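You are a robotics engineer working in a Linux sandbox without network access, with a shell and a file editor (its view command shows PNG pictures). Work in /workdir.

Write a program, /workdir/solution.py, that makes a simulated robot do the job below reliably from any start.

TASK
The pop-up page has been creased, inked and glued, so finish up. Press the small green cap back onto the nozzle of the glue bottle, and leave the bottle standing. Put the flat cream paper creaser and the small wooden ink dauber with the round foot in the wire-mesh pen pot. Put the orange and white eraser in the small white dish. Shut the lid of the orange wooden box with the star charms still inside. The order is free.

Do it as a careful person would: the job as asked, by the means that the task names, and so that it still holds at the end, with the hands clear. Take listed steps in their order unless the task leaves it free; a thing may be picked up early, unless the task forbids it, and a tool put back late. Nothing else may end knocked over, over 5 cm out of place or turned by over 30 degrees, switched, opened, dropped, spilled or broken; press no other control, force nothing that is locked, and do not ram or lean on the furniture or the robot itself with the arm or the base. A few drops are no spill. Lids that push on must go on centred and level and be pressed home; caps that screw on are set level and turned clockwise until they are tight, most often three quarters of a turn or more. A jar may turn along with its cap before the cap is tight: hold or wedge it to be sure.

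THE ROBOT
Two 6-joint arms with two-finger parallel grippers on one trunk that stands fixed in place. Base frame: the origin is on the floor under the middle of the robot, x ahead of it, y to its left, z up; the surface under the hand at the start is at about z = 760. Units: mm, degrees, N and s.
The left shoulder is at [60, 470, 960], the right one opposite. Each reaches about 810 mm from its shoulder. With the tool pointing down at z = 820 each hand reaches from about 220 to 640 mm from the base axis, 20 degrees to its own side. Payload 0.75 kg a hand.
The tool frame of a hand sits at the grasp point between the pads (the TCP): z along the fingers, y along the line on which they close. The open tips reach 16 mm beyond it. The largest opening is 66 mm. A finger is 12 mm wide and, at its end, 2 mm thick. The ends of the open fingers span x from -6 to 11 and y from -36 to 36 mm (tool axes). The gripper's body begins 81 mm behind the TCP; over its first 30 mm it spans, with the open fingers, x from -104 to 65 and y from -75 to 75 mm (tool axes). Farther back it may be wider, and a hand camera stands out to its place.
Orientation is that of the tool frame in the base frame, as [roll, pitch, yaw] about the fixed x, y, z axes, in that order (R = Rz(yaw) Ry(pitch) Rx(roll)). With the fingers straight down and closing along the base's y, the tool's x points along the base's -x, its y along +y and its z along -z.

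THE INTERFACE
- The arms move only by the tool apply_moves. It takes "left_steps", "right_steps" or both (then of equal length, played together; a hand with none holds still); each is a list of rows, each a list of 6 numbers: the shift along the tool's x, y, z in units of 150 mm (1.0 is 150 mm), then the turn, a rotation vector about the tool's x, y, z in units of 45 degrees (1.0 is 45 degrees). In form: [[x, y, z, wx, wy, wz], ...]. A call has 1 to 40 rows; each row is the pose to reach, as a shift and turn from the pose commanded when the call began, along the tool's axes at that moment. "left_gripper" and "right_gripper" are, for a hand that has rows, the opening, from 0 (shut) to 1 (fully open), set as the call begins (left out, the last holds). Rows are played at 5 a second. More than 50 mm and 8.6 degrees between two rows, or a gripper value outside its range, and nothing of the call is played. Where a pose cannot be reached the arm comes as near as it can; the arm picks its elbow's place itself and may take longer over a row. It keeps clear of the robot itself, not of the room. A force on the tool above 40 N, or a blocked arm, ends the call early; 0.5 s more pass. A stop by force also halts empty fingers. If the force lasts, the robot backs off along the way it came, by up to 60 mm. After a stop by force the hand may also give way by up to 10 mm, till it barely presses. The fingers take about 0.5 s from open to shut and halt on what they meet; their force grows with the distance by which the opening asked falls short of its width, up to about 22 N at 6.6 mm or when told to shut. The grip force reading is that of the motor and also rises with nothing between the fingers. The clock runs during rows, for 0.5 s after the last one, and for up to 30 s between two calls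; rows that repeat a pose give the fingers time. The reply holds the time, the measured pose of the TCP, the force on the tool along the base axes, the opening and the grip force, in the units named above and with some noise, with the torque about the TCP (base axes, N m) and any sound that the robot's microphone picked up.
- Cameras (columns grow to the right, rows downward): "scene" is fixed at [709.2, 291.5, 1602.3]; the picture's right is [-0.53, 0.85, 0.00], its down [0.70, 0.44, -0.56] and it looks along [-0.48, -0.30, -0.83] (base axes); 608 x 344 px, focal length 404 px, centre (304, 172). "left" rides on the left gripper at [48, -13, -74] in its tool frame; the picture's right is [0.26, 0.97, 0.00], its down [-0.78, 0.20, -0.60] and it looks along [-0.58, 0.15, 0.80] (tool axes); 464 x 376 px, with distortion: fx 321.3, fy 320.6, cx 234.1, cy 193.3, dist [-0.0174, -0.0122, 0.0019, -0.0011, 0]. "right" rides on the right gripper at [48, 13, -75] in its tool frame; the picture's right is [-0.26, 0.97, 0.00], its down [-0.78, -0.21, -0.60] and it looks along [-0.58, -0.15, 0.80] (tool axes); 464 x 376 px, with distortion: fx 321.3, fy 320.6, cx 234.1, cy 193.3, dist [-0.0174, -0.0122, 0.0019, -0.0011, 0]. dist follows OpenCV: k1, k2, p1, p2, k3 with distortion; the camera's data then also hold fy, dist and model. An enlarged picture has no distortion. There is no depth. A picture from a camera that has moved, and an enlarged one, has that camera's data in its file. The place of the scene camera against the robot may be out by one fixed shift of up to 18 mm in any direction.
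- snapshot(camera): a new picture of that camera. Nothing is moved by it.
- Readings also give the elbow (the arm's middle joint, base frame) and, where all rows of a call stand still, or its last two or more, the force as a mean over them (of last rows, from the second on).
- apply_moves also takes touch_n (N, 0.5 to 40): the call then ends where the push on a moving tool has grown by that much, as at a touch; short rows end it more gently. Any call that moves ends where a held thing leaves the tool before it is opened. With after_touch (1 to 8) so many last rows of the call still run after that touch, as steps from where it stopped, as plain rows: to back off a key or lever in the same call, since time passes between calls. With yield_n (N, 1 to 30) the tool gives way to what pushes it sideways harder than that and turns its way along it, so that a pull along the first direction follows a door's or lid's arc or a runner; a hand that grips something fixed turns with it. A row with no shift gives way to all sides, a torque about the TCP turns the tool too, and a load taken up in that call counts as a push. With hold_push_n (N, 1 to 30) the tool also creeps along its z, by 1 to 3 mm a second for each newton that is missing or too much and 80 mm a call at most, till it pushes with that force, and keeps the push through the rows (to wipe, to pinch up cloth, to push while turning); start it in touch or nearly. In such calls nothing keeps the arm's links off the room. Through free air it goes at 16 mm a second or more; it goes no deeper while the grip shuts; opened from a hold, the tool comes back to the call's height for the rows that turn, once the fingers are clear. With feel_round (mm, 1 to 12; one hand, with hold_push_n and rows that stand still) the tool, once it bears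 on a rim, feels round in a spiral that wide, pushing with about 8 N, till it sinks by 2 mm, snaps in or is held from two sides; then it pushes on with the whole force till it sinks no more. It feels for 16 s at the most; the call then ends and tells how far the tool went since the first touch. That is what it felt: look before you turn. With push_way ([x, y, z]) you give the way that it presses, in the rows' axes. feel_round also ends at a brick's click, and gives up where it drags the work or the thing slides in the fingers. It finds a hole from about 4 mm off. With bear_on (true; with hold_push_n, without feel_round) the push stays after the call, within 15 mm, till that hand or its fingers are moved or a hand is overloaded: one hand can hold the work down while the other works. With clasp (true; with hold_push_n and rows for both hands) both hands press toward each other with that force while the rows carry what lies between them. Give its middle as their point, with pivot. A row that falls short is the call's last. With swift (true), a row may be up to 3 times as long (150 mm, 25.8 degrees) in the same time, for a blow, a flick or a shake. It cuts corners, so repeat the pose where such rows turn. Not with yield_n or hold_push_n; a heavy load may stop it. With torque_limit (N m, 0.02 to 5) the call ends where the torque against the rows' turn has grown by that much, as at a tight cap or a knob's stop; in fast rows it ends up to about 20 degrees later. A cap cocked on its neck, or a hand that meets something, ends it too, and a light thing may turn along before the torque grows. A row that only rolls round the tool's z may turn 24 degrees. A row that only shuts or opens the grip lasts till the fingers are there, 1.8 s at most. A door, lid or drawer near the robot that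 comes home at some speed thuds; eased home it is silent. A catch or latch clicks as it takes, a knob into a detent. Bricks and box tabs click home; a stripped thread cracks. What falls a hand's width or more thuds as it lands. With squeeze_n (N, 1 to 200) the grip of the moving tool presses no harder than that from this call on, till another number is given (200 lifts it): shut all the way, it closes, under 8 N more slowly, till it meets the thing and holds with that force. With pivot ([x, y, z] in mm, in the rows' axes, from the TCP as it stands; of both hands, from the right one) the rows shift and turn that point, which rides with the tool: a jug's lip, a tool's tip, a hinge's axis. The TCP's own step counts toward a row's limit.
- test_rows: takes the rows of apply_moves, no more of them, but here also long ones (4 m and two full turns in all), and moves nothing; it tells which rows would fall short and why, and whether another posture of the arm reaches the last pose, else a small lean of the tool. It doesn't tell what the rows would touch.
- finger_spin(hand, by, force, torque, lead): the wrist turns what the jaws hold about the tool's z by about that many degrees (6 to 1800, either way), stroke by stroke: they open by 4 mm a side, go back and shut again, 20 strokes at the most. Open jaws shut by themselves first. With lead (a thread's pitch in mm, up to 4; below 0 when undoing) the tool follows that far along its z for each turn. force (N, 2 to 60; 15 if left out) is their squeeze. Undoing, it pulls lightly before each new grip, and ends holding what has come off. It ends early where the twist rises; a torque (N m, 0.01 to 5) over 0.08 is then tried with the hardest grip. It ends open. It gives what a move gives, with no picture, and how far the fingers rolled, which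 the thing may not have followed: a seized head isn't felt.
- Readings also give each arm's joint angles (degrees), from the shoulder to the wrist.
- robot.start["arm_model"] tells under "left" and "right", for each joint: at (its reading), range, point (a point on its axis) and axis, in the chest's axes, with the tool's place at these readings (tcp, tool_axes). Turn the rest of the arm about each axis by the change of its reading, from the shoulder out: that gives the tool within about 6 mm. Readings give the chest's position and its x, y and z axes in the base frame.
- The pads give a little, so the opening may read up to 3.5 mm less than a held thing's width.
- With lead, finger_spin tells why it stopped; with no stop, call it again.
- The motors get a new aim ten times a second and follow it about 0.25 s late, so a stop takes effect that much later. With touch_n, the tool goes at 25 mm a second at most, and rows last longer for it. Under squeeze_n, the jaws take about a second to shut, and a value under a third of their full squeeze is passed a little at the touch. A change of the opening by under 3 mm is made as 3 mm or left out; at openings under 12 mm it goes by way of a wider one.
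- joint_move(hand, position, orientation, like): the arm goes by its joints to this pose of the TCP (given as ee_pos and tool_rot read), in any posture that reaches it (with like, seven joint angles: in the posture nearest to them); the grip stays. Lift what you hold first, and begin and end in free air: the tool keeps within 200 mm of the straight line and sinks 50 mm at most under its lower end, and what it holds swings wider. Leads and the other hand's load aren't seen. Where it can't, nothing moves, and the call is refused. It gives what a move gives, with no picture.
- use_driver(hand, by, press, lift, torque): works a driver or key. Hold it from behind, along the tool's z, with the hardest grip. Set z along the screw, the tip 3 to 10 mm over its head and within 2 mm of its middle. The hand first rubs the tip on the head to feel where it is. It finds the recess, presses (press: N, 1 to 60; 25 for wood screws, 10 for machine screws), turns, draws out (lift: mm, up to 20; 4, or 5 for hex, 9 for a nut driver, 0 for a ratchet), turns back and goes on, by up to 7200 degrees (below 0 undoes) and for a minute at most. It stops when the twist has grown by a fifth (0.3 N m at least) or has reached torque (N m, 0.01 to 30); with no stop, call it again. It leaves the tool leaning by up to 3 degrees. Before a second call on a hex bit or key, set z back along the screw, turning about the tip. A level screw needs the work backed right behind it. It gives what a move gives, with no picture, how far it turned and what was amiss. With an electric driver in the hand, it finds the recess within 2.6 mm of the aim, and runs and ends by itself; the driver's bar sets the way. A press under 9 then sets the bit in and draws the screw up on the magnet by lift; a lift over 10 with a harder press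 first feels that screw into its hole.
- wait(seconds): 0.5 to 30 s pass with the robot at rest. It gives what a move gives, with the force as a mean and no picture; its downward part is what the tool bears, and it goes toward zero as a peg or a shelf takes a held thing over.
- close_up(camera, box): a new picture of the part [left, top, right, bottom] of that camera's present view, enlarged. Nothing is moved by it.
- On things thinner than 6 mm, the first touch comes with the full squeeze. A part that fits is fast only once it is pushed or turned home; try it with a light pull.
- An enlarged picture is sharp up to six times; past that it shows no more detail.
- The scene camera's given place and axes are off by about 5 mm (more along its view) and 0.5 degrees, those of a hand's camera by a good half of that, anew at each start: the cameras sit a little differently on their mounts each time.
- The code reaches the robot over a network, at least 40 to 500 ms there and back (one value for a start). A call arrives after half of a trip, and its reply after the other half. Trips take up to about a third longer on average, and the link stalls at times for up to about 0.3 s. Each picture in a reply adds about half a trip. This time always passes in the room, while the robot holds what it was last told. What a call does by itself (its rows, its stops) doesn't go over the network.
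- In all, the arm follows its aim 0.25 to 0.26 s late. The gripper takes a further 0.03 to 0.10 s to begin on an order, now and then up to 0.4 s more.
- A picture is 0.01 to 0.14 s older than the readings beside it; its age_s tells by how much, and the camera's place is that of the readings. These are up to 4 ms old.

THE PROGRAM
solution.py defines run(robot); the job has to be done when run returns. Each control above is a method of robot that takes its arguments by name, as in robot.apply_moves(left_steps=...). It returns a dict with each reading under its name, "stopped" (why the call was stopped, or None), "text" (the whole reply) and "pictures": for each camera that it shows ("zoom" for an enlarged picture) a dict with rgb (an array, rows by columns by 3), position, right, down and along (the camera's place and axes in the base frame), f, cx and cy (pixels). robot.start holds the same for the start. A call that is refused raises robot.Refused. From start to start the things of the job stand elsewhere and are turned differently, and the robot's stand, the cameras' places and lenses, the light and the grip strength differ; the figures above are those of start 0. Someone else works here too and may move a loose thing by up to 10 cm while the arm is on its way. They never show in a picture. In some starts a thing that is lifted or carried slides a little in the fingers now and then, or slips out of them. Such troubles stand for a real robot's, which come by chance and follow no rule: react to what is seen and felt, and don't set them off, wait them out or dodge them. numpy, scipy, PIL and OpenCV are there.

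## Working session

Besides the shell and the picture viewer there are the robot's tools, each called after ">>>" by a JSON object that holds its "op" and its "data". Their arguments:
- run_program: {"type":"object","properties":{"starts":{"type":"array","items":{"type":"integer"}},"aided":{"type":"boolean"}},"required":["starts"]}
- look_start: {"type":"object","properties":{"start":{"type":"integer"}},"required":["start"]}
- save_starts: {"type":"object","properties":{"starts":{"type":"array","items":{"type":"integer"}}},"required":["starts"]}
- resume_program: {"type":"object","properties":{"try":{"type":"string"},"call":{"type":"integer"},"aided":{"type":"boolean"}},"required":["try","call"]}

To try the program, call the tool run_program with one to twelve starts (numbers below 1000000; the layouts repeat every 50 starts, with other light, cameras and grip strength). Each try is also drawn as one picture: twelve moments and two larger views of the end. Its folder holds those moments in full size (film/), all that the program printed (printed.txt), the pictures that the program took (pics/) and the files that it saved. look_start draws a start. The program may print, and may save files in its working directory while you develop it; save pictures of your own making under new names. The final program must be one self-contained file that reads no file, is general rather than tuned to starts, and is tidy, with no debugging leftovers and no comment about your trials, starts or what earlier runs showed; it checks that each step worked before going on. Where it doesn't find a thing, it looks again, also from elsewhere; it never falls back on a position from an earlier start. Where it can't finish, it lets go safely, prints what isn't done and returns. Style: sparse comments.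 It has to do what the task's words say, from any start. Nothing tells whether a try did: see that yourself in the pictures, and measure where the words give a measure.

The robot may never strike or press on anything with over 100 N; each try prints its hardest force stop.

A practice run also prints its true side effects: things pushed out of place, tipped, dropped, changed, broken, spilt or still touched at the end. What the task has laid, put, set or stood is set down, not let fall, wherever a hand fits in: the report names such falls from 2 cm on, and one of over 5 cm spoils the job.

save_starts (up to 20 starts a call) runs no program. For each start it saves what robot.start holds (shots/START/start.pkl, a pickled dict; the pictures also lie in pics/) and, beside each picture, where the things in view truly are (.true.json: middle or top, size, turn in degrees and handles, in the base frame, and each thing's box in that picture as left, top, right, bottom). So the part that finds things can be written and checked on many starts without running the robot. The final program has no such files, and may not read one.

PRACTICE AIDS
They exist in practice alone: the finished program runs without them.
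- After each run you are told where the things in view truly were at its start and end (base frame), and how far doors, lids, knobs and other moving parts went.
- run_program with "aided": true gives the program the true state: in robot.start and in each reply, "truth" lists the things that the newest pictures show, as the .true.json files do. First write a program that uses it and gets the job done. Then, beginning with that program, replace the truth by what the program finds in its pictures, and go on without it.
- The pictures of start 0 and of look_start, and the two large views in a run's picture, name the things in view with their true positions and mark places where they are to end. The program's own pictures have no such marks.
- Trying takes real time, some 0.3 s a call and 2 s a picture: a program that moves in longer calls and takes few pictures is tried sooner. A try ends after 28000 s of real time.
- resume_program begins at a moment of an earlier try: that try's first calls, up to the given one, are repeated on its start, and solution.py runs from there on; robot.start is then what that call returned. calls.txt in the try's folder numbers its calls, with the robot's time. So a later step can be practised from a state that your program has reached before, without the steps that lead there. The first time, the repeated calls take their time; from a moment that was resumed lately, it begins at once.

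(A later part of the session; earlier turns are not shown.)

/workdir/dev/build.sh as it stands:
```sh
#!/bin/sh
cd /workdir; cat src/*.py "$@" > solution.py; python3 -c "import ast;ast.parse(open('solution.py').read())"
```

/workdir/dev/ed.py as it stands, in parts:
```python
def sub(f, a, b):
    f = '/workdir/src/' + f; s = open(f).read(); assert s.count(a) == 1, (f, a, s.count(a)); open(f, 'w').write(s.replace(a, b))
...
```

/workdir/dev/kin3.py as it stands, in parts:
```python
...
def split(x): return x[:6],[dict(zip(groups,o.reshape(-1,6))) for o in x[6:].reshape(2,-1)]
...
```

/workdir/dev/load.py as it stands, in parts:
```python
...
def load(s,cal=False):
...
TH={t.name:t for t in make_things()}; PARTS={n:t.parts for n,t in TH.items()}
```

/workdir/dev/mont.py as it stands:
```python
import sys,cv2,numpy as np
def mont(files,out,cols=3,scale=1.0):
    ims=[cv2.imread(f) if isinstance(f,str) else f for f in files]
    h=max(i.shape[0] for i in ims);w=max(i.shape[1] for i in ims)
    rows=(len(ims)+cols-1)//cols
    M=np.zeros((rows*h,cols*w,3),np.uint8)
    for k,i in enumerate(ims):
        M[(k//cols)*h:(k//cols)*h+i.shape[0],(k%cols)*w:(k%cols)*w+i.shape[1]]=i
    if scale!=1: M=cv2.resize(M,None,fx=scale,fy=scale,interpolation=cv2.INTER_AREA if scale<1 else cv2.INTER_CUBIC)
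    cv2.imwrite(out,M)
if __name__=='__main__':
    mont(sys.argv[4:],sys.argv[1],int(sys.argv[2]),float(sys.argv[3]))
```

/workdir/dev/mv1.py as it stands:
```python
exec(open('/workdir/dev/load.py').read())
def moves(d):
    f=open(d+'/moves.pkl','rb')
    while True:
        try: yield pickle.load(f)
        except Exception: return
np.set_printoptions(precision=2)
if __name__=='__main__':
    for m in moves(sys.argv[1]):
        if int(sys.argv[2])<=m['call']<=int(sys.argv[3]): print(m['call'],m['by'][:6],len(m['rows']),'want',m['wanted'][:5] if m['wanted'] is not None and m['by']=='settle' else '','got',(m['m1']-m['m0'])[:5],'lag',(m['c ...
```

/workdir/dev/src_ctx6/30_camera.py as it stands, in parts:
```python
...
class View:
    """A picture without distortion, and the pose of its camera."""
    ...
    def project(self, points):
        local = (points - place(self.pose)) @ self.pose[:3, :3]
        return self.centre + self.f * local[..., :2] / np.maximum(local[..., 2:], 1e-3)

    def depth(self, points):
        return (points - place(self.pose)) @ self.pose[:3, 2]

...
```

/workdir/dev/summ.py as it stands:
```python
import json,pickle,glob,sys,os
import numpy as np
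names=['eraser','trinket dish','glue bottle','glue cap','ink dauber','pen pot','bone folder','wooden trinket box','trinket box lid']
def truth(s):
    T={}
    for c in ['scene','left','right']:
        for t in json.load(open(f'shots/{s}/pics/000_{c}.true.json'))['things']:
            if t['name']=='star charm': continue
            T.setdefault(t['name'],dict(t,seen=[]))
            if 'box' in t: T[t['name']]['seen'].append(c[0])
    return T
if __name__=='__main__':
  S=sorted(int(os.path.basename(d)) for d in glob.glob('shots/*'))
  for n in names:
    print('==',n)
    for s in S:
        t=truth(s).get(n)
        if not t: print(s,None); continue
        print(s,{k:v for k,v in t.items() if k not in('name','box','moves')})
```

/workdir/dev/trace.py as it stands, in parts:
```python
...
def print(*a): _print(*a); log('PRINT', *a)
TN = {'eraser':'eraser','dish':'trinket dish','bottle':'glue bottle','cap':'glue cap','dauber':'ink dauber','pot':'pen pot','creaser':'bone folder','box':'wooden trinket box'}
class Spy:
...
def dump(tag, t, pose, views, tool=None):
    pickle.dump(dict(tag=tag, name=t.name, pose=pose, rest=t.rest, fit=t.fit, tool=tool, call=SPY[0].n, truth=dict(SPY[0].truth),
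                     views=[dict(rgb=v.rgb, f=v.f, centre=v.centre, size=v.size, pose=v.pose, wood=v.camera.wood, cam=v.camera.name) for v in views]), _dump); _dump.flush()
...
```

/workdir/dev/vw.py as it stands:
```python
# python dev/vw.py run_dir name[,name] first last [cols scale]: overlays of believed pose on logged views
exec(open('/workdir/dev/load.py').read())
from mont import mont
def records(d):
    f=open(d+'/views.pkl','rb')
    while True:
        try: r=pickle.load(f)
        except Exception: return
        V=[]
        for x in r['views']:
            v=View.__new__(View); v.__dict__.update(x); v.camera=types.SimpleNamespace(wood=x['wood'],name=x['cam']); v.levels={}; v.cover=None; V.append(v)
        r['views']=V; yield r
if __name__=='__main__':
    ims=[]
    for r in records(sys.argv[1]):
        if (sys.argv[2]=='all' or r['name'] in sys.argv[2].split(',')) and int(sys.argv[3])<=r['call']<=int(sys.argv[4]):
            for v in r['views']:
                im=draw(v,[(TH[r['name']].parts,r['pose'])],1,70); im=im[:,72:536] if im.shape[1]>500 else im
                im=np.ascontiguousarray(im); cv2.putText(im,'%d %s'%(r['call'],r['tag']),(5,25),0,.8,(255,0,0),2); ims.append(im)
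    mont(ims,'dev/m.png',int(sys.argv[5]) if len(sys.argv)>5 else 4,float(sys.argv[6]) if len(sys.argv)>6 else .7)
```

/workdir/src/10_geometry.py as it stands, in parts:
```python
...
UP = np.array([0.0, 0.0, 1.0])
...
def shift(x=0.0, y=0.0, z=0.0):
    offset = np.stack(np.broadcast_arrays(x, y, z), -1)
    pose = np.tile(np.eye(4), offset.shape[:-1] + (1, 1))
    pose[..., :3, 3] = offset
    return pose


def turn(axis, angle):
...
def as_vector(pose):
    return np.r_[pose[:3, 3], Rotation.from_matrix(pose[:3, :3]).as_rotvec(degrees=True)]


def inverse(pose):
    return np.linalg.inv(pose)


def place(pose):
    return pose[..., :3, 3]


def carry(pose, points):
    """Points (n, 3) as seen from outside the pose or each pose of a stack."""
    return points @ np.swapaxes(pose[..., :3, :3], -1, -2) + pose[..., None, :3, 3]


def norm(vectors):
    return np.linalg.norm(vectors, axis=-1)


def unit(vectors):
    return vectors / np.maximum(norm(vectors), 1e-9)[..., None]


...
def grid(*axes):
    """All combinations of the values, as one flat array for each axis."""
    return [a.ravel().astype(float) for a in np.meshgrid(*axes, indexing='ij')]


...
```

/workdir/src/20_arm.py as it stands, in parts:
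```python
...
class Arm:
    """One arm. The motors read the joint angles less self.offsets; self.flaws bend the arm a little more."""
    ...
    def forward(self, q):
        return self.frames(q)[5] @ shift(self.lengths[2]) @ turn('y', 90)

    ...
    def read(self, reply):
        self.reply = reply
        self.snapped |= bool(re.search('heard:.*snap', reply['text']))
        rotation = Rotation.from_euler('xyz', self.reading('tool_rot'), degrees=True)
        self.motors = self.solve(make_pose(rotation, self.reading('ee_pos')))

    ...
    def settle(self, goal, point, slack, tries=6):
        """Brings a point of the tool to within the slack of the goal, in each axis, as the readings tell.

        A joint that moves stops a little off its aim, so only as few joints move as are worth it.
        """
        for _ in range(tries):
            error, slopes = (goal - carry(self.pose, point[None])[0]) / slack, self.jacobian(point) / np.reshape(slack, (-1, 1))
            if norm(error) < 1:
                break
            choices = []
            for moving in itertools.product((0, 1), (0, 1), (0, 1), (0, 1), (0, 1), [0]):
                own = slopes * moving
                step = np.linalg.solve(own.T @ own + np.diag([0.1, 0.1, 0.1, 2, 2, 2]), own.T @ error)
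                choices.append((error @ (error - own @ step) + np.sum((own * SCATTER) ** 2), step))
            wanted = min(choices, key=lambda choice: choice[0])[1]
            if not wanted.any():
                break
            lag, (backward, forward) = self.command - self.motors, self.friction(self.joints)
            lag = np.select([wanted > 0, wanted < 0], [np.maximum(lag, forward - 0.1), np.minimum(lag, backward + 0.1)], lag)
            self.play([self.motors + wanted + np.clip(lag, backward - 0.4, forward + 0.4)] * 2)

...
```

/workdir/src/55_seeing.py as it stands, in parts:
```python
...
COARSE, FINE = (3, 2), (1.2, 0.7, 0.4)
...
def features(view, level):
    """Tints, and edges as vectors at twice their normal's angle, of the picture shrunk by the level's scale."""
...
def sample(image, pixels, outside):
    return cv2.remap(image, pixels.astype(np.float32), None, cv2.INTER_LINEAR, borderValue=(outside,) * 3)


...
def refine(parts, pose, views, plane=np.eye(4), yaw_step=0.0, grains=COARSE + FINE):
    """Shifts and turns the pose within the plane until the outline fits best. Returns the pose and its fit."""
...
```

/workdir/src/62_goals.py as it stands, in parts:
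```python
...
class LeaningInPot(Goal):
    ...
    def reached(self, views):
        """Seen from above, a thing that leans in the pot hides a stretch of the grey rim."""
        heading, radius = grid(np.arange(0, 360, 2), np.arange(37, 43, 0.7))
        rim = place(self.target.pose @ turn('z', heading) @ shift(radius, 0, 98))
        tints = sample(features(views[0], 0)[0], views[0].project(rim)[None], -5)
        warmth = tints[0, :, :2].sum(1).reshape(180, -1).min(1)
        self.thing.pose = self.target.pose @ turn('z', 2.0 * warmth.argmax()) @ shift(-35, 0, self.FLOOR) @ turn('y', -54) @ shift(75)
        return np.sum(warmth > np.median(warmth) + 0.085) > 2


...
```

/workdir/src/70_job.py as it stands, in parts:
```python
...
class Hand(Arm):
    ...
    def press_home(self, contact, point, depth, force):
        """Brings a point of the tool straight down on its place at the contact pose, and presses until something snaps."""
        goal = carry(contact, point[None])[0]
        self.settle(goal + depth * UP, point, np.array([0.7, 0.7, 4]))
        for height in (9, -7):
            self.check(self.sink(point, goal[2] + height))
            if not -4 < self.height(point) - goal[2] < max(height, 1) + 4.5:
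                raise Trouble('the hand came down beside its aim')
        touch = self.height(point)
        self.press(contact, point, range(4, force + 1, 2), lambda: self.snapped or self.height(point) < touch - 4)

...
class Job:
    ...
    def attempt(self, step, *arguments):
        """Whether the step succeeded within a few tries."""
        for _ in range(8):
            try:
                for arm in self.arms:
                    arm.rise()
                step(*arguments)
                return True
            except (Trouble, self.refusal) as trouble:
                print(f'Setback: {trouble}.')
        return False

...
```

```bash
cd /workdir; export OMP_NUM_THREADS=1 OPENBLAS_NUM_THREADS=1; python - <<'EOF'
exec(open('/workdir/dev/load.py').read())
np.set_printoptions(precision=2,suppress=True,sign=' ',floatmode='fixed')
for s in range(0,8):
    st=pickle.load(open('shots/%d/start.pkl'%s,'rb')); R=types.SimpleNamespace(start=st)
    A=Arm(R,'right'); m0=A.camera.given_mount; A.read(st); m1=inverse(A.forward(A.motors))@A.camera.frame.given_pose
    print(s,place(m0),place(m1),as_vector(inverse(m0)@m1)[3:], st['right_ee_pos'], st['pictures']['right']['position'],st['pictures']['right']['right'])
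EOF
sed -n '1,/def match_leaning/p' src/55_seeing.py
```

```text
0 [ 47.58  12.46 -73.64] [ 47.52  12.47 -73.98] [ 0.05 -0.02 -0.02] [329.9, -127.1, 1043.5] [ 283.00 -114.20 1117.80] [ 0.25  0.97 -0.01]
1 [ 48.67  12.76 -74.17] [ 48.46  12.71 -73.98] [ 0.02  0.03  0.03] [269.7, -106.5, 1080.4] [ 221.60  -93.10 1154.50] [ 0.25  0.97 -0.01]
2 [ 48.14  13.06 -73.70] [ 48.09  13.06 -73.77] [-0.03  0.01 -0.07] [274.8, -93.3, 1086.1] [ 227.10  -79.60 1160.00] [ 0.26  0.97 -0.01]
3 [ 47.97  12.32 -74.13] [ 47.77  12.47 -74.14] [ 0.01  0.03  0.04] [298.5, -192.0, 1140.1] [ 251.10 -179.10 1214.40] [ 0.26  0.97 -0.01]
4 [ 49.05  13.01 -73.89] [ 48.95  13.17 -73.99] [-0.01 -0.03 -0.02] [365.8, -202.0, 1043.9] [ 317.60 -188.40 1118.30] [ 0.25  0.97 -0.01]
5 [ 48.06  11.97 -73.69] [ 48.09  12.04 -73.67] [-0.02  0.03 -0.02] [318.9, -153.9, 1044.3] [ 271.30 -141.30 1118.20] [ 0.26  0.97 -0.01]
6 [ 48.64  13.27 -73.98] [ 48.62  13.42 -74.11] [ 0.02  0.02  0.04] [316.7, -158.8, 1080.9] [ 268.60 -144.60 1155.20] [ 0.26  0.97 -0.01]
7 [ 48.63  13.26 -74.00] [ 48.49  13.28 -74.04] [ 0.05  0.04 -0.03] [297.8, -192.5, 1112.3] [ 249.70 -178.70 1186.50] [ 0.26  0.97 -0.01]
# ---------------------------------------------------------------- seeing

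# Lowest and highest tint of each colour, against the tint of the table's wood.
COLOURS = {
    'green': ([-2.0, -0.3, -2.0], [-0.3, 0.2, 0.1]),
    'orange': ([0.08, 0.18, -1.2], [1.0, 2.0, 0.1]),
    'white': ([-0.3, -0.32, -0.2], [-0.08, -0.09, 0.7]),
    'cream': ([-0.25, -0.2, 0.0], [-0.08, -0.06, 0.7]),
    'dull': ([-0.25, -0.2, -0.9], [-0.03, 0.02, 0.7]),
    'pale': ([-0.25, -0.3, -0.8], [-0.02, -0.03, 0.7]),
    'mesh': ([-0.4, -0.5, -0.8], [0.0, 0.0, 0.7]),
    'wooden': ([-0.06, -0.05, -0.8], [0.2, 0.22, 0.4]),
    'robot': ([-0.33, -0.6, -9.0], [0.05, 0.05, -1.1]),
}
COARSE, FINE = (3, 2), (1.2, 0.7, 0.4)
SEEN = 0.13


def likeness(tints, colours):
    low, high = np.moveaxis(np.array([COLOURS[colour] for colour in colours], np.float32), 1, 0)
    return np.clip(1 - (np.maximum(low - tints, tints - high) / np.float32([0.05, 0.05, 0.2])).max(-1), 0, 1)


def features(view, level):
    """Tints, and edges as vectors at twice their normal's angle, of the picture shrunk by the level's scale."""
    if level not in view.levels:
        scale = 2 ** (level / 2)
        image = blur(view.rgb.astype(np.float32), 0.7 * scale)
        image = cv2.warpAffine(image, np.eye(2, 3) / scale, tuple((view.size / scale).astype(int).tolist()))
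        tints = tint(image) - np.float32(view.camera.wood)
        weighted = tints * np.float32([1.5, 1.2, 1])
        dx, dy = cv2.Sobel(weighted, -1, 1, 0) / 8, cv2.Sobel(weighted, -1, 0, 1) / 8
        xx, yy, xy = (dx * dx).sum(2), (dy * dy).sum(2), (dx * dy).sum(2)
        strongest = cv2.dilate(xx + yy, np.ones((5, 5))) + 0.018 ** 2
        view.levels[level] = tints, np.dstack([xx - yy, 2 * xy]) / np.sqrt(strongest * (xx + yy + 0.018 ** 2))[..., None]
    return view.levels[level]


def sample(image, pixels, outside):
    return cv2.remap(image, pixels.astype(np.float32), None, cv2.INTER_LINEAR, borderValue=(outside,) * 3)


def mark_cover(views, things):
    """Notes in the pictures where the things may hide another, and how far away they are."""
    parts = [carry(thing.pose, points) for thing in things if thing.parts
             for points in [part.points for part in thing.parts if part.opaque] or [thing.points]]
    for view in views:
        cover = np.full(view.size[::-1], 1e4, np.float32)
        for points in sorted(parts, key=lambda points: -view.depth(points).mean()):
            if view.depth(points).min() > 20:
                cv2.fillConvexPoly(cover, cv2.convexHull(view.project(points).astype(np.int32)), view.depth(points).mean())
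        view.cover = cv2.erode(cover, np.ones((5, 5)))


def outline(parts, pose, view, count):
    """About so many points along the parts' visible outlines, with their outward directions in the picture."""
    hulls = []
    for part in sorted(parts, key=lambda part: norm(carry(pose, part.points).mean(0) - place(view.pose))):
        pixels = view.project(carry(pose, part.points))
        ring = cv2.convexHull(pixels.astype(np.float32), returnPoints=False).ravel()
        sides = np.roll(pixels[ring], -1, 0) - pixels[ring]
        hulls.append((part, part.points[ring], pixels[ring], unit(sides[:, ::-1] * [1, -1]), np.r_[0, np.cumsum(norm(sides))]))
    spacing, found = sum(hull[-1][-1] for hull in hulls) / count, []
    for k, (part, corners, _, normals, lengths) in enumerate(hulls):
        marks = np.interp(np.arange(spacing / 2, lengths[-1], spacing), lengths, np.arange(len(lengths)))
        side, along = marks.astype(int), marks[:, None] % 1
        points = corners[side] * (1 - along) + np.roll(corners, -1, 0)[side] * along
        pixels, shown = view.project(carry(pose, points)), np.ones(len(points), bool)
        for nearer, _, its_pixels, its_normals, _ in hulls[:k]:
            if nearer.opaque:
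                shown &= np.sum((pixels[:, None] - its_pixels) * its_normals, -1).max(1) > 0.5
        found.append((points[shown], normals[side][shown], np.full(shown.sum(), part.colour)))
    return [np.concatenate(column) for column in zip(*found)]


def agreement(parts, poses, views, grain, count=60):
    """How well the outline at each of some similar poses fits edges about the grain wide, and in how many views it shows."""
    middle = poses[len(poses) // 2]
    centre, total, shown = carry(middle, parts[0].points).mean(0), np.zeros(len(poses)), np.zeros(len(poses))
    for view in views:
        depth = view.depth(centre)
        if depth < 50 or not view.contains(view.project(centre), -110 * view.f / depth):
            continue
        level = max(0, int(round(2 * np.log2(grain * view.f / depth))))
        tints, edges = features(view, level)
        points, normals, colours = outline(parts, middle, view, count)
        pixels = view.project(carry(poses, points)) / 2 ** (level / 2)
        inside = sample(tints, pixels - 1.5 * normals, -5)
        visible = (inside[..., 0] > -3) * (1 - likeness(inside, ['robot']))
        if view.cover is not None:
            visible *= sample(view.cover, pixels * 2 ** (level / 2), 1e4) > depth - 20
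        across = np.sum(sample(edges, pixels, 0) * np.c_[normals[:, 0] ** 2 - normals[:, 1] ** 2, 2 * normals.prod(1)], -1)
        total += np.mean(visible * likeness(inside, colours) * across, 1)
        shown += visible.mean(1)
    return total / (shown + 0.25), shown


def fit_of(parts, pose, views):
    return agreement(parts, pose[None], views, 1.0, 100)[0][0]


def in_sight(thing, pose, views):
    return agreement(thing.parts, pose[None], views, 3)[1][0] > 0.75


def refine(parts, pose, views, plane=np.eye(4), yaw_step=0.0, grains=COARSE + FINE):
    """Shifts and turns the pose within the plane until the outline fits best. Returns the pose and its fit."""
    for grain in grains:
        centre = carry(pose, np.vstack([part.points for part in parts])).mean(0)
        frame = shift(*centre - place(plane)) @ plane
        x, y, yaw = grid(np.arange(-3, 4) / 2, np.arange(-3, 4) / 2, np.arange(-2, 3) / 2 if yaw_step else [0])
        poses = frame @ shift(x * grain, y * grain) @ turn('z', yaw * yaw_step * grain / 3) @ inverse(frame) @ pose
        pose = poses[agreement(parts, poses, views, grain, 100)[0].argmax()]
    return pose, fit_of(parts, pose, views)


def best(matches):
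    return max(matches, key=lambda match: match[1], default=(None, 0.0))


def match_leaning(thing, pose, views):
```

```bash
cd /workdir; export OMP_NUM_THREADS=1 OPENBLAS_NUM_THREADS=1; cat > dev/cap2.py <<'EOF'
exec(open('/workdir/dev/vw.py').read().split("if __name__")[0])
np.set_printoptions(precision=1,suppress=True,sign=' ',floatmode='fixed')
out=[]
for d in sys.argv[1:]:
    done=False
    for r in records(d):
        if r['tag']=='track' and r['name']=='bottle': b=r
        if r['tag']=='load' and r['name']=='cap':
            Tc,Tb=r['truth'].get('glue cap'),r['truth']['glue bottle']
            if Tc['call']<r['call']-1: continue
            out.append((d,b,r,Tc,Tb))
for _,b,r,_,_ in out:
    for x in (b,r):
        for v in x['views']: v.levels={}
pickle.dump([(d,{**b,'views':[v.__dict__ for v in b['views']]},{**r,'views':[v.__dict__ for v in r['views']]},Tc,Tb) for d,b,r,Tc,Tb in out],open('dev/cap2.pkl','wb'))
print(len(out))
EOF
python dev/cap2.py runs/022* runs/023* runs/025* runs/026*
cat > dev/cap3.py <<'EOF'
exec(open('/workdir/dev/vw.py').read().split("if __name__")[0])
np.set_printoptions(precision=2,suppress=True,sign=' ',floatmode='fixed')
def V(x):
    v=View.__new__(View); v.__dict__.update(x); return v
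D=[(d,{**b,'views':[V(v) for v in b['views']]},{**r,'views':[V(v) for v in r['views']]},Tc,Tb) for d,b,r,Tc,Tb in pickle.load(open('dev/cap2.pkl','rb'))]
B=TH['bottle']
def err(b,r,Tc,Tb,pose):
    # where the nozzle truly is, seen from the believed cap, less where it is believed to be
    return (np.array(Tb['centre'])-Tc['centre'])[:2]-(place(pose)-carry(r['pose'],np.array([[0,0,10.]]))[0])[:2]
if __name__=='__main__':
  for name,parts in [('all',B.parts)]+[(str(k),[p]) for k,p in enumerate(B.parts)]+[('top',B.parts[3:])]:
    for vn,sel in (('both',[0,1]),('scene',[0]),('hand',[1])):
        E=np.array([err(b,r,Tc,Tb,refine(parts,b['pose'],[b['views'][k] for k in sel],grains=FINE)[0]) for d,b,r,Tc,Tb in D])
        print(name,vn,'mean',E.mean(0),'sd',E.std(0))
EOF
python dev/cap3.py
```

```text
41
all both mean [-0.06  0.51] sd [ 0.42  0.48]
all scene mean [ 0.19  1.11] sd [ 0.53  0.91]
all hand mean [-0.11  0.48] sd [ 0.99  1.01]
0 both mean [ 0.42  1.23] sd [ 1.08  1.43]
0 scene mean [ 0.34  1.31] sd [ 1.01  1.47]
0 hand mean [ 2.17  2.66] sd [ 2.01  2.31]
1 both mean [ 0.39  1.47] sd [ 0.89  1.30]
1 scene mean [ 0.36  1.48] sd [ 0.87  1.30]
1 hand mean [ 2.15  3.15] sd [ 2.15  1.83]
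2 both mean [ 0.21  1.19] sd [ 0.56  1.02]
2 scene mean [ 0.21  1.28] sd [ 0.53  1.10]
2 hand mean [-0.13  1.52] sd [ 2.98  2.54]
3 both mean [ 0.34  1.10] sd [ 0.81  1.01]
3 scene mean [ 0.27  1.11] sd [ 0.71  1.03]
3 hand mean [ 0.89  1.67] sd [ 2.50  2.64]
4 both mean [ 0.06  0.78] sd [ 0.53  0.66]
4 scene mean [ 0.16  1.08] sd [ 0.56  0.80]
4 hand mean [-0.19  0.95] sd [ 1.68  1.65]
5 both mean [-0.23  0.36] sd [ 0.46  0.38]
5 scene mean [ 0.24  0.99] sd [ 0.67  0.90]
5 hand mean [-0.35  0.26] sd [ 0.48  0.38]
6 both mean [-0.15  0.23] sd [ 0.45  0.38]
6 scene mean [ 0.12  0.81] sd [ 0.48  0.75]
6 hand mean [-0.29  0.21] sd [ 0.49  0.37]
top both mean [-0.14  0.39] sd [ 0.42  0.36]
top scene mean [ 0.24  1.04] sd [ 0.58  0.89]
top hand mean [-0.33  0.25] sd [ 0.48  0.35]
```

```bash
cd /workdir; export OMP_NUM_THREADS=1 OPENBLAS_NUM_THREADS=1; cat > dev/cr1.py <<'EOF'
exec(open('/workdir/dev/vw.py').read().split("if __name__")[0])
np.set_printoptions(precision=2,suppress=True,sign=' ',floatmode='fixed')
ims=[]
for d in sys.argv[1:]:
    for r in records(d):
        if r['tag']=='check' and r['name']=='creaser':
            T=r['truth']['bone folder']; P=r['truth']['pen pot']; inside=norm(np.subtract(T['centre'],P['centre'])[:2])<40
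            heading, radius = grid(np.arange(0, 360, 2), np.arange(37, 43, 0.7))
            rim = place(r['tool'] @ turn('z', heading) @ shift(radius, 0, 98)); o=[]
            for v in r['views']:
                tints = sample(features(v, 0)[0], v.project(rim)[None], -5)
                w = tints[0, :, :2].sum(1).reshape(180, -1).min(1); w-=np.median(w)
                o.append(np.sort(w)[[-1,-3,-6,-20]])
            print(d[5:],r['call'],inside,'t',T['tilt'],*o)
            if o[0][1]<.11 and inside: ims+= [np.ascontiguousarray(v.rgb[...,::-1]) for v in r['views']]
mont(ims,'dev/m.png',4,.7)
EOF
python dev/cr1.py runs/022* runs/023* runs/025* runs/026*
```

```text
022_start14 269 True t 56 [ 0.16  0.16  0.15  0.01] [ 0.03  0.02  0.02  0.01]
022_start15 310 True t 71 [ 0.17  0.17  0.16  0.01] [ 0.13  0.13  0.12  0.07]
022_start16 280 True t 56 [ 0.19  0.19  0.17  0.07] [ 0.13  0.13  0.12  0.05]
022_start17 294 True t 56 [ 0.14  0.13  0.13  0.01] [ 0.13  0.12  0.10  0.03]
022_start18 281 True t 58 [ 0.14  0.14  0.13  0.02] [ 0.12  0.11  0.10  0.01]
022_start19 270 True t 56 [ 0.12  0.12  0.12  0.01] [ 0.09  0.09  0.09  0.01]
022_start20 269 True t 55 [ 0.15  0.15  0.14  0.02] [ 0.16  0.12  0.12  0.05]
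022_start21 485 True t 54 [ 0.11  0.10  0.09  0.03] [ 0.15  0.11  0.08  0.04]
023_start21 247 False t 0 [ 0.02  0.01  0.01  0.01] [ 0.01  0.01  0.01  0.01]
023_start21 296 False t 180 [ 0.01  0.01  0.01  0.00] [ 0.01  0.01  0.01  0.01]
023_start21 359 True t 125 [ 0.15  0.13  0.11  0.03] [ 0.18  0.14  0.14  0.05]
023_start22 265 True t 76 [ 0.19  0.18  0.14  0.06] [ 0.04  0.03  0.03  0.01]
023_start23 286 True t 55 [ 0.16  0.16  0.15  0.02] [ 0.14  0.13  0.11  0.01]
023_start24 294 True t 123 [ 0.14  0.13  0.12  0.02] [ 0.14  0.12  0.12  0.06]
023_start25 266 True t 56 [ 0.14  0.13  0.13  0.03] [ 0.13  0.11  0.10  0.01]
023_start26 278 True t 56 [ 0.14  0.14  0.14  0.02] [ 0.14  0.13  0.13  0.03]
023_start27 235 True t 57 [ 0.12  0.12  0.11  0.01] [ 0.13  0.13  0.12  0.01]
023_start28 266 True t 55 [ 0.15  0.15  0.15  0.01] [ 0.19  0.16  0.14  0.08]
025_start53 266 True t 67 [ 0.16  0.14  0.14  0.02] [ 0.20  0.19  0.12  0.02]
025_start55 269 True t 56 [ 0.13  0.13  0.13  0.01] [ 0.04  0.04  0.03  0.01]
025_start56 323 True t 57 [ 0.11  0.10  0.10  0.01] [ 0.14  0.11  0.10  0.01]
025_start57 264 True t 122 [ 0.15  0.15  0.14  0.01] [ 0.14  0.13  0.08  0.02]
025_start58 266 True t 65 [ 0.16  0.15  0.14  0.01] [ 0.15  0.14  0.09  0.01]
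025_start59 272 True t 57 [ 0.11  0.10  0.10  0.01] [ 0.14  0.09  0.09  0.01]
025_start60 269 True t 55 [ 0.14  0.13  0.13  0.01] [ 0.10  0.10  0.10  0.07]
025_start61 279 True t 74 [ 0.17  0.16  0.14  0.00] [ 0.03  0.03  0.03  0.01]
026_start56 267 True t 55 [ 0.09  0.09  0.09  0.01] [ 0.12  0.12  0.12  0.05]
026_start62 265 True t 55 [ 0.12  0.11  0.11  0.01] [ 0.13  0.12  0.12  0.01]
026_start63 330 True t 62 [ 0.17  0.16  0.14  0.01] [ 0.16  0.15  0.14  0.01]
026_start64 288 True t 54 [ 0.14  0.14  0.13  0.01] [ 0.13  0.12  0.12  0.04]
026_start65 233 False t 0 [ 0.01  0.01  0.01  0.01] [ 0.01  0.01  0.01  0.01]
026_start65 302 True t 79 [ 0.26  0.26  0.25  0.01] [ 0.13  0.10  0.09  0.01]
026_start66 290 True t 56 [ 0.09  0.08  0.08  0.01] [ 0.13  0.13  0.13  0.02]
026_start66 295 True t 56 [ 0.11  0.10  0.10  0.01] [ 0.14  0.13  0.13  0.03]
026_start67 266 True t 97 [ 0.14  0.13  0.12  0.02] [ 0.21  0.21  0.20  0.08]
026_start68 330 True t 66 [ 0.21  0.19  0.15  0.01] [ 0.04  0.02  0.02  0.01]
```

```bash
cd /workdir; export OMP_NUM_THREADS=1 OPENBLAS_NUM_THREADS=1; cp -r src dev/src_ctx7; python - <<'EOF'
exec(open('dev/ed.py').read())
sub('70_job.py',"""        self.settle(goal + depth * UP, point, np.array([0.7, 0.7, 4]))
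""","""        # Sinking follows an arc about the shoulder, which is to pass over the goal at half the depth.
        outward = goal - self.shoulder
        self.settle(self.shoulder + unit(outward + depth * UP) * norm(outward + depth / 2 * UP), point, np.array([0.7, 0.7, 4]))
""")
sub('20_arm.py',"forward + 0.4)] * 2)","forward + 0.4)] * 3)")
sub('62_goals.py',"+ 0.085) > 2","+ 0.055) > 2")
sub('70_job.py',"except (Trouble, self.refusal) as trouble:","except (Trouble, self.refusal, ValueError, cv2.error) as trouble:")
EOF
cat src/10_geometry.py; cat src/60_planning.py
```

```text
"""Tidies the craft table: caps the glue, puts the tools and the eraser away, shuts the box.

Lengths are in mm, angles in degrees, poses are 4 x 4 matrices (or stacks of them) in the base frame.
"""
import itertools
import re

import cv2
import numpy as np
from scipy.linalg import block_diag
from scipy.spatial.transform import Rotation

TABLE, MAT = 760.0, 774.0
WORK_AREA = np.array([[230, -400], [570, 470]])
UP = np.array([0.0, 0.0, 1.0])


class Trouble(Exception):
    """A step did not go as planned and has to be begun anew."""


# ---------------------------------------------------------------- geometry

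def shift(x=0.0, y=0.0, z=0.0):
    offset = np.stack(np.broadcast_arrays(x, y, z), -1)
    pose = np.tile(np.eye(4), offset.shape[:-1] + (1, 1))
    pose[..., :3, 3] = offset
    return pose


def turn(axis, angle):
    angle = np.radians(angle)
    i, j = {'x': (1, 2), 'y': (2, 0), 'z': (0, 1)}[axis]
    pose = np.tile(np.eye(4), np.shape(angle) + (1, 1))
    pose[..., i, i] = pose[..., j, j] = np.cos(angle)
    pose[..., j, i] = np.sin(angle)
    pose[..., i, j] = -np.sin(angle)
    return pose


def make_pose(rotation, position):
    pose = shift(*np.transpose(position))
    pose[..., :3, :3] = rotation.as_matrix()
    return pose


def nudge(vector):
    """The pose of a shift and a rotation vector."""
    return make_pose(Rotation.from_rotvec(vector[..., 3:], degrees=True), vector[..., :3])


def as_vector(pose):
    return np.r_[pose[:3, 3], Rotation.from_matrix(pose[:3, :3]).as_rotvec(degrees=True)]


def inverse(pose):
    return np.linalg.inv(pose)


def place(pose):
    return pose[..., :3, 3]


def carry(pose, points):
    """Points (n, 3) as seen from outside the pose or each pose of a stack."""
    return points @ np.swapaxes(pose[..., :3, :3], -1, -2) + pose[..., None, :3, 3]


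def norm(vectors):
    return np.linalg.norm(vectors, axis=-1)


def unit(vectors):
    return vectors / np.maximum(norm(vectors), 1e-9)[..., None]


def angle_between(a, b):
    return np.degrees(np.arccos(np.clip(np.sum(unit(a) * unit(b), -1), -1, 1)))


def grid(*axes):
    """All combinations of the values, as one flat array for each axis."""
    return [a.ravel().astype(float) for a in np.meshgrid(*axes, indexing='ij')]


def aim(heading, tilt=0.0):
    """The tool pointing down, then tilted toward the heading, which its camera also faces."""
    return turn('z', heading) @ turn('y', 180.0 - np.asarray(tilt))


# ---------------------------------------------------------------- planning

SAFE_HEIGHT = TABLE + 195
WRIST_REACH = 578.0
FINGERTIPS = np.array([3.5, 0.0, 16.0])
AWKWARD, IMPOSSIBLE = 25.0, 100.0
STANDOFF = 4


def hand_spheres(arm, opening):
    """Rows of x, y, z and radius that fill the gripper."""
    z = np.array([15.2, 12, 8, 3, -3, -10, -18, -27, -37, -48, -60, -70])
    knots = [-16, 0, 20, 40, 60]
    inner, outer = (16 - z) * 0.096, np.interp(-z, knots, [1.5, 7.5, 16, 24, 27.5])
    back, front = np.interp(-z, knots, [-1.5, -6, -14, -21, -27]), np.interp(-z, knots, [8.5, 11, 15, 19, 29])
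    radius = (outer - inner) / 2
    fingers = [np.c_[x, side * (opening / 2 + inner + radius), z, radius]
               for side in (-1, 1) for x in (back + radius, (back + front) / 2, front - radius)]
    body = [grid([-5, 5], np.linspace(-62, 62, 7), [-92], [18]), grid([-92, -70, -45], [-7, 7], [-121], [23]),
            grid([30, 42, 54], [-13 * arm.sign], [-87], [16]), grid([0], [0], [-115, -140, -170, -200], [37])]
    return np.vstack(fingers + [np.transpose(spheres) for spheres in body])


def thing_spheres(thing):
    points = np.vstack([solid.surface() for solid in thing.solids])
    return np.c_[points, np.zeros(len(points))]


def lowest(poses, spheres):
    return (carry(poses, spheres[:, :3])[..., 2] - spheres[:, 3]).min(-1)


def set_on(poses, spheres, height):
    return shift(z=height - lowest(poses, spheres)) @ poses


def moved(poses, offsets):
    return shift(*np.moveaxis(offsets, -1, 0)) @ poses


def tilt_of(poses):
    return angle_between(poses[..., :3, 2], -UP)


def lifted(arm, poses, bottom):
    """Poses raised until their bottom is above everything on the table, and drawn in as far as the reach needs."""
    poses = shift(z=np.maximum(SAFE_HEIGHT - bottom, 0)) @ poses
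    wrist = place(poses) - arm.lengths[2] * poses[..., :3, 2] - arm.shoulder
    level = wrist * [1, 1, 0]
    too_far = norm(level) - np.sqrt(np.maximum(WRIST_REACH ** 2 - wrist[..., 2] ** 2, 0))
    return moved(poses, -unit(level) * np.maximum(too_far, 0)[..., None])


def way_out(arm, contact, step, bottom):
    """Rows of poses from each contact, along its step to the standoff, and on to a safe height."""
    standoff = moved(contact, step)
    onward = place(lifted(arm, standoff, bottom + step[..., 2])) - place(standoff)
    return np.stack([moved(contact, step * share) for share in (0, 0.2, 0.45, 0.7)]
                    + [moved(standoff, onward * share) for share in (0, 0.25, 0.5, 1)], -3)


def gap_to(thing, centres, radii):
    """For each row of spheres, the smallest distance to the thing, up to 25 mm."""
    extent, gaps = carry(thing.pose, thing_spheres(thing)[:, :3]), np.full(centres.shape[:2], 25.0)
    near = np.ones(gaps.shape, bool)
    for k in range(3):
        near &= (centres[..., k] + radii > extent[:, k].min() - 20) & (centres[..., k] - radii < extent[:, k].max() + 20)
    local = carry(inverse(thing.pose), centres[near])
    gaps[near] = np.min([solid.distance(local) for solid in thing.solids], 0) - np.broadcast_to(radii, near.shape)[near]
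    return gaps.min(1)


def excess(value, unit_excess):
    return (np.maximum(value, 0) / unit_excess) ** 2


def shortfall(value, wanted, needed):
    return 10 * excess(wanted - value, wanted - needed) + IMPOSSIBLE * (value < needed)


def risk(arm, ways, opening, obstacles, load=None):
    """The cost of passing near obstacles and joint limits on each way, a row of poses.

    The load is a thing, its pose in the hand for each way, and how deep it may seem to touch.
    """
    joints = arm.solve(ways)
    leeway = arm.leeway(joints).min(1) - np.maximum(np.abs(np.diff(joints, axis=1)).max((1, 2)) - 45, 0)
    fit = leeway >= 0
    cost = shortfall(leeway, 9, 0) + excess(48 - joints[:, 0, 2], 9) + 10 * IMPOSSIBLE * ~fit
    if fit.any():
        hand, frames = hand_spheres(arm, opening), arm.frames(joints[fit])
        elbow, wrist = place(frames[2])[..., None, :], place(frames[4])[..., None, :]
        centres = [carry(ways[fit], hand[:, :3]), wrist + (elbow - wrist) * np.linspace(0.15, 1, 6)[:, None]]
        radii = [hand[:, 3], np.full(6, 40)]
        cost[fit] += shortfall(lowest(ways[fit], hand[hand[:, 2] < -30]).min(1) - TABLE, 15, 3)
        if load:
            points = thing_spheres(load[0])
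            centres.append(carry(ways[fit] @ np.broadcast_to(load[1], ways[:, 0].shape)[fit][:, None], points[:, :3]))
            radii.append(points[:, 3] - load[2])
        centres = np.concatenate(centres, 2).reshape(fit.sum(), -1, 3).astype(np.float32)
        radii = np.tile(np.concatenate(radii), ways.shape[1]).astype(np.float32)
        for thing in obstacles:
            cost[fit] += shortfall(gap_to(thing, centres, radii), 14, 1.5)
    return cost


def blindness(arm, tools, points, scene):
    """The cost of seeing each point from straight above, past the gripper, or from one side only."""
    own, other = place(tools @ arm.camera.mount) - points, unit(place(scene.present_frame().pose) - points)
    body = hand_spheres(arm, 20)
    body = body[body[:, 2] < -15]
    offsets = carry(tools, body[:, :3]) - points[:, None]
    gap = (norm(np.cross(offsets, other[:, None])) - body[:, 3] + 99 * (np.sum(offsets * other[:, None], -1) < 0)).min(1)
    return excess(38 - angle_between(own, UP), 8) + np.minimum(excess(10 - gap, 5), 8) + excess(45 - angle_between(own, other), 12)


def optimise(cost, low, high, random=np.random.default_rng(0)):
    """The lowest cost found between the bounds, and its row of numbers."""
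    tried, spans = random.uniform(low, high, (2500, len(low))), np.subtract(high, low)
    costs = np.concatenate([cost(part) for part in np.split(tried, 10)])
    for spread in 0.25 * 0.75 ** np.arange(10):
        parents = tried[random.choice(np.argsort(costs)[:40], 250)]
        children = np.clip(parents + random.normal(0, spread * spans, parents.shape) * (random.random(parents.shape) < 0.5), low, high)
        tried, costs = np.vstack([tried, children]), np.r_[costs, cost(children)]
    return costs.min(), tried[costs.argmin()]


def cheapest(plans):
    return min(plans, key=lambda plan: plan[0])


class Grasps:
    """Pinches across a thing, by heading, tilt, sideways lean and place along the thing."""

    LOW, HIGH = [-180, -60, -1, 0], [180, 60, 1, 1]

    def __init__(self, arm, thing, world, play):
        self.arm, self.thing, self.world, self.opening = arm, thing, world, thing.width + play
        self.lying = abs(unit(thing.pose[:3, :3] @ np.subtract(*thing.grips))[2]) < 0.7
        self.lean = 32 if self.lying and thing.is_round else 8

    def poses(self, numbers):
        """The poses, and how far they had to be raised to keep the fingers off the ground."""
        heading, tilt, lean, along = numbers.T
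        start, end = carry(self.thing.pose, self.thing.grips)
        if self.lying:
            heading = np.degrees(np.arctan2(end[1] - start[1], end[0] - start[0])) + 180 * (heading > 0)
        tool = aim(heading) @ turn('x', self.lean * lean) @ turn('y', -tilt) @ shift(*[0, 0, 3] - FINGERTIPS)
        tool = moved(tool, start + along[:, None] * (end - start))
        ground = lowest(self.thing.pose, thing_spheres(self.thing)) + 0.5
        raised = np.maximum(ground - lowest(tool, hand_spheres(self.arm, self.opening)), 0)
        return shift(z=raised) @ tool, raised

    def ways(self, numbers):
        poses = self.poses(numbers)[0]
        return way_out(self.arm, poses, -55 * poses[..., :3, 2], lowest(poses, hand_spheres(self.arm, self.opening)))

    def cost(self, numbers):
        ways = self.ways(numbers)
        load = self.thing, inverse(ways[:, 0]) @ self.thing.pose, 7
        return (risk(self.arm, ways, self.opening, self.world.obstacles(self.thing), load) + (numbers[:, 1] / 25) ** 2
                + 10 * numbers[:, 2] ** 2 + excess(self.poses(numbers)[1] - 2, 0.7) + excess(self.thing.width + 20 - self.opening, 4))


class Poke:
    """The lowest edge of the shut fingertips bears on the top of a thing, by heading and tilt."""

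    LOW, HIGH = [-180, -40], [180, 40]
    DEPTH = 20.0

    def __init__(self, arm, thing, height, world):
        self.arm, self.thing, self.height, self.world = arm, thing, height, world

    @staticmethod
    def edge(tilt):
        return FINGERTIPS + np.multiply.outer(np.clip(tilt / 2, -5, 5), [1, 0, 0])

    def ways(self, numbers):
        heading, tilt = numbers.T
        top = place(self.thing.pose) + self.height * UP
        poses = shift(*top) @ aim(heading, tilt) @ shift(*-self.edge(tilt).T)
        return way_out(self.arm, poses, np.tile(self.DEPTH * UP, (len(poses), 1)), top[2])

    def cost(self, numbers):
        return risk(self.arm, self.ways(numbers)[:, STANDOFF - 1:], 0, self.world.obstacles()) + (numbers[:, 1] / 15) ** 2


class LidStroke:
    """The shut fingertips sweep the lid from behind, by heading, tilt and place along the lid's edge."""

    LOW, HIGH = [-180, -45, -30], [180, 45, 30]

    def __init__(self, arm, box, world):
        self.arm, self.box, self.world = arm, box, world

    def arcs(self, numbers):
        """Rows of poses from the shut lid to behind the open one."""
        heading, tilt, along = numbers.T
        angles = np.linspace(0, self.box.angle + 10, 10)
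        tips = carry(self.box.pose @ shift(y=along), place(Box.HINGE @ turn('y', angles) @ shift(-57, 0, 6.5 + 0.1 * angles)))
        return moved((aim(heading, tilt) @ shift(*-FINGERTIPS))[:, None], tips + UP * np.maximum(angles - 90, 0)[:, None] / 4)

    def ways(self, numbers):
        poses = self.arcs(numbers)[:, -1]
        return way_out(self.arm, poses, -55 * poses[..., :3, 2], lowest(poses, hand_spheres(self.arm, 0)))

    def cost(self, numbers):
        return (risk(self.arm, self.arcs(numbers), 0, self.world.obstacles(self.box))
                + risk(self.arm, self.ways(numbers), 0, self.world.obstacles()) + (numbers[:, 1] / 10) ** 2 + (numbers[:, 2] / 12) ** 2)
```

```bash
cd /workdir; dev/build.sh dev/trace.py; python -c "import ast;ast.parse(open('solution.py').read())"
```

```text
(no output)
```

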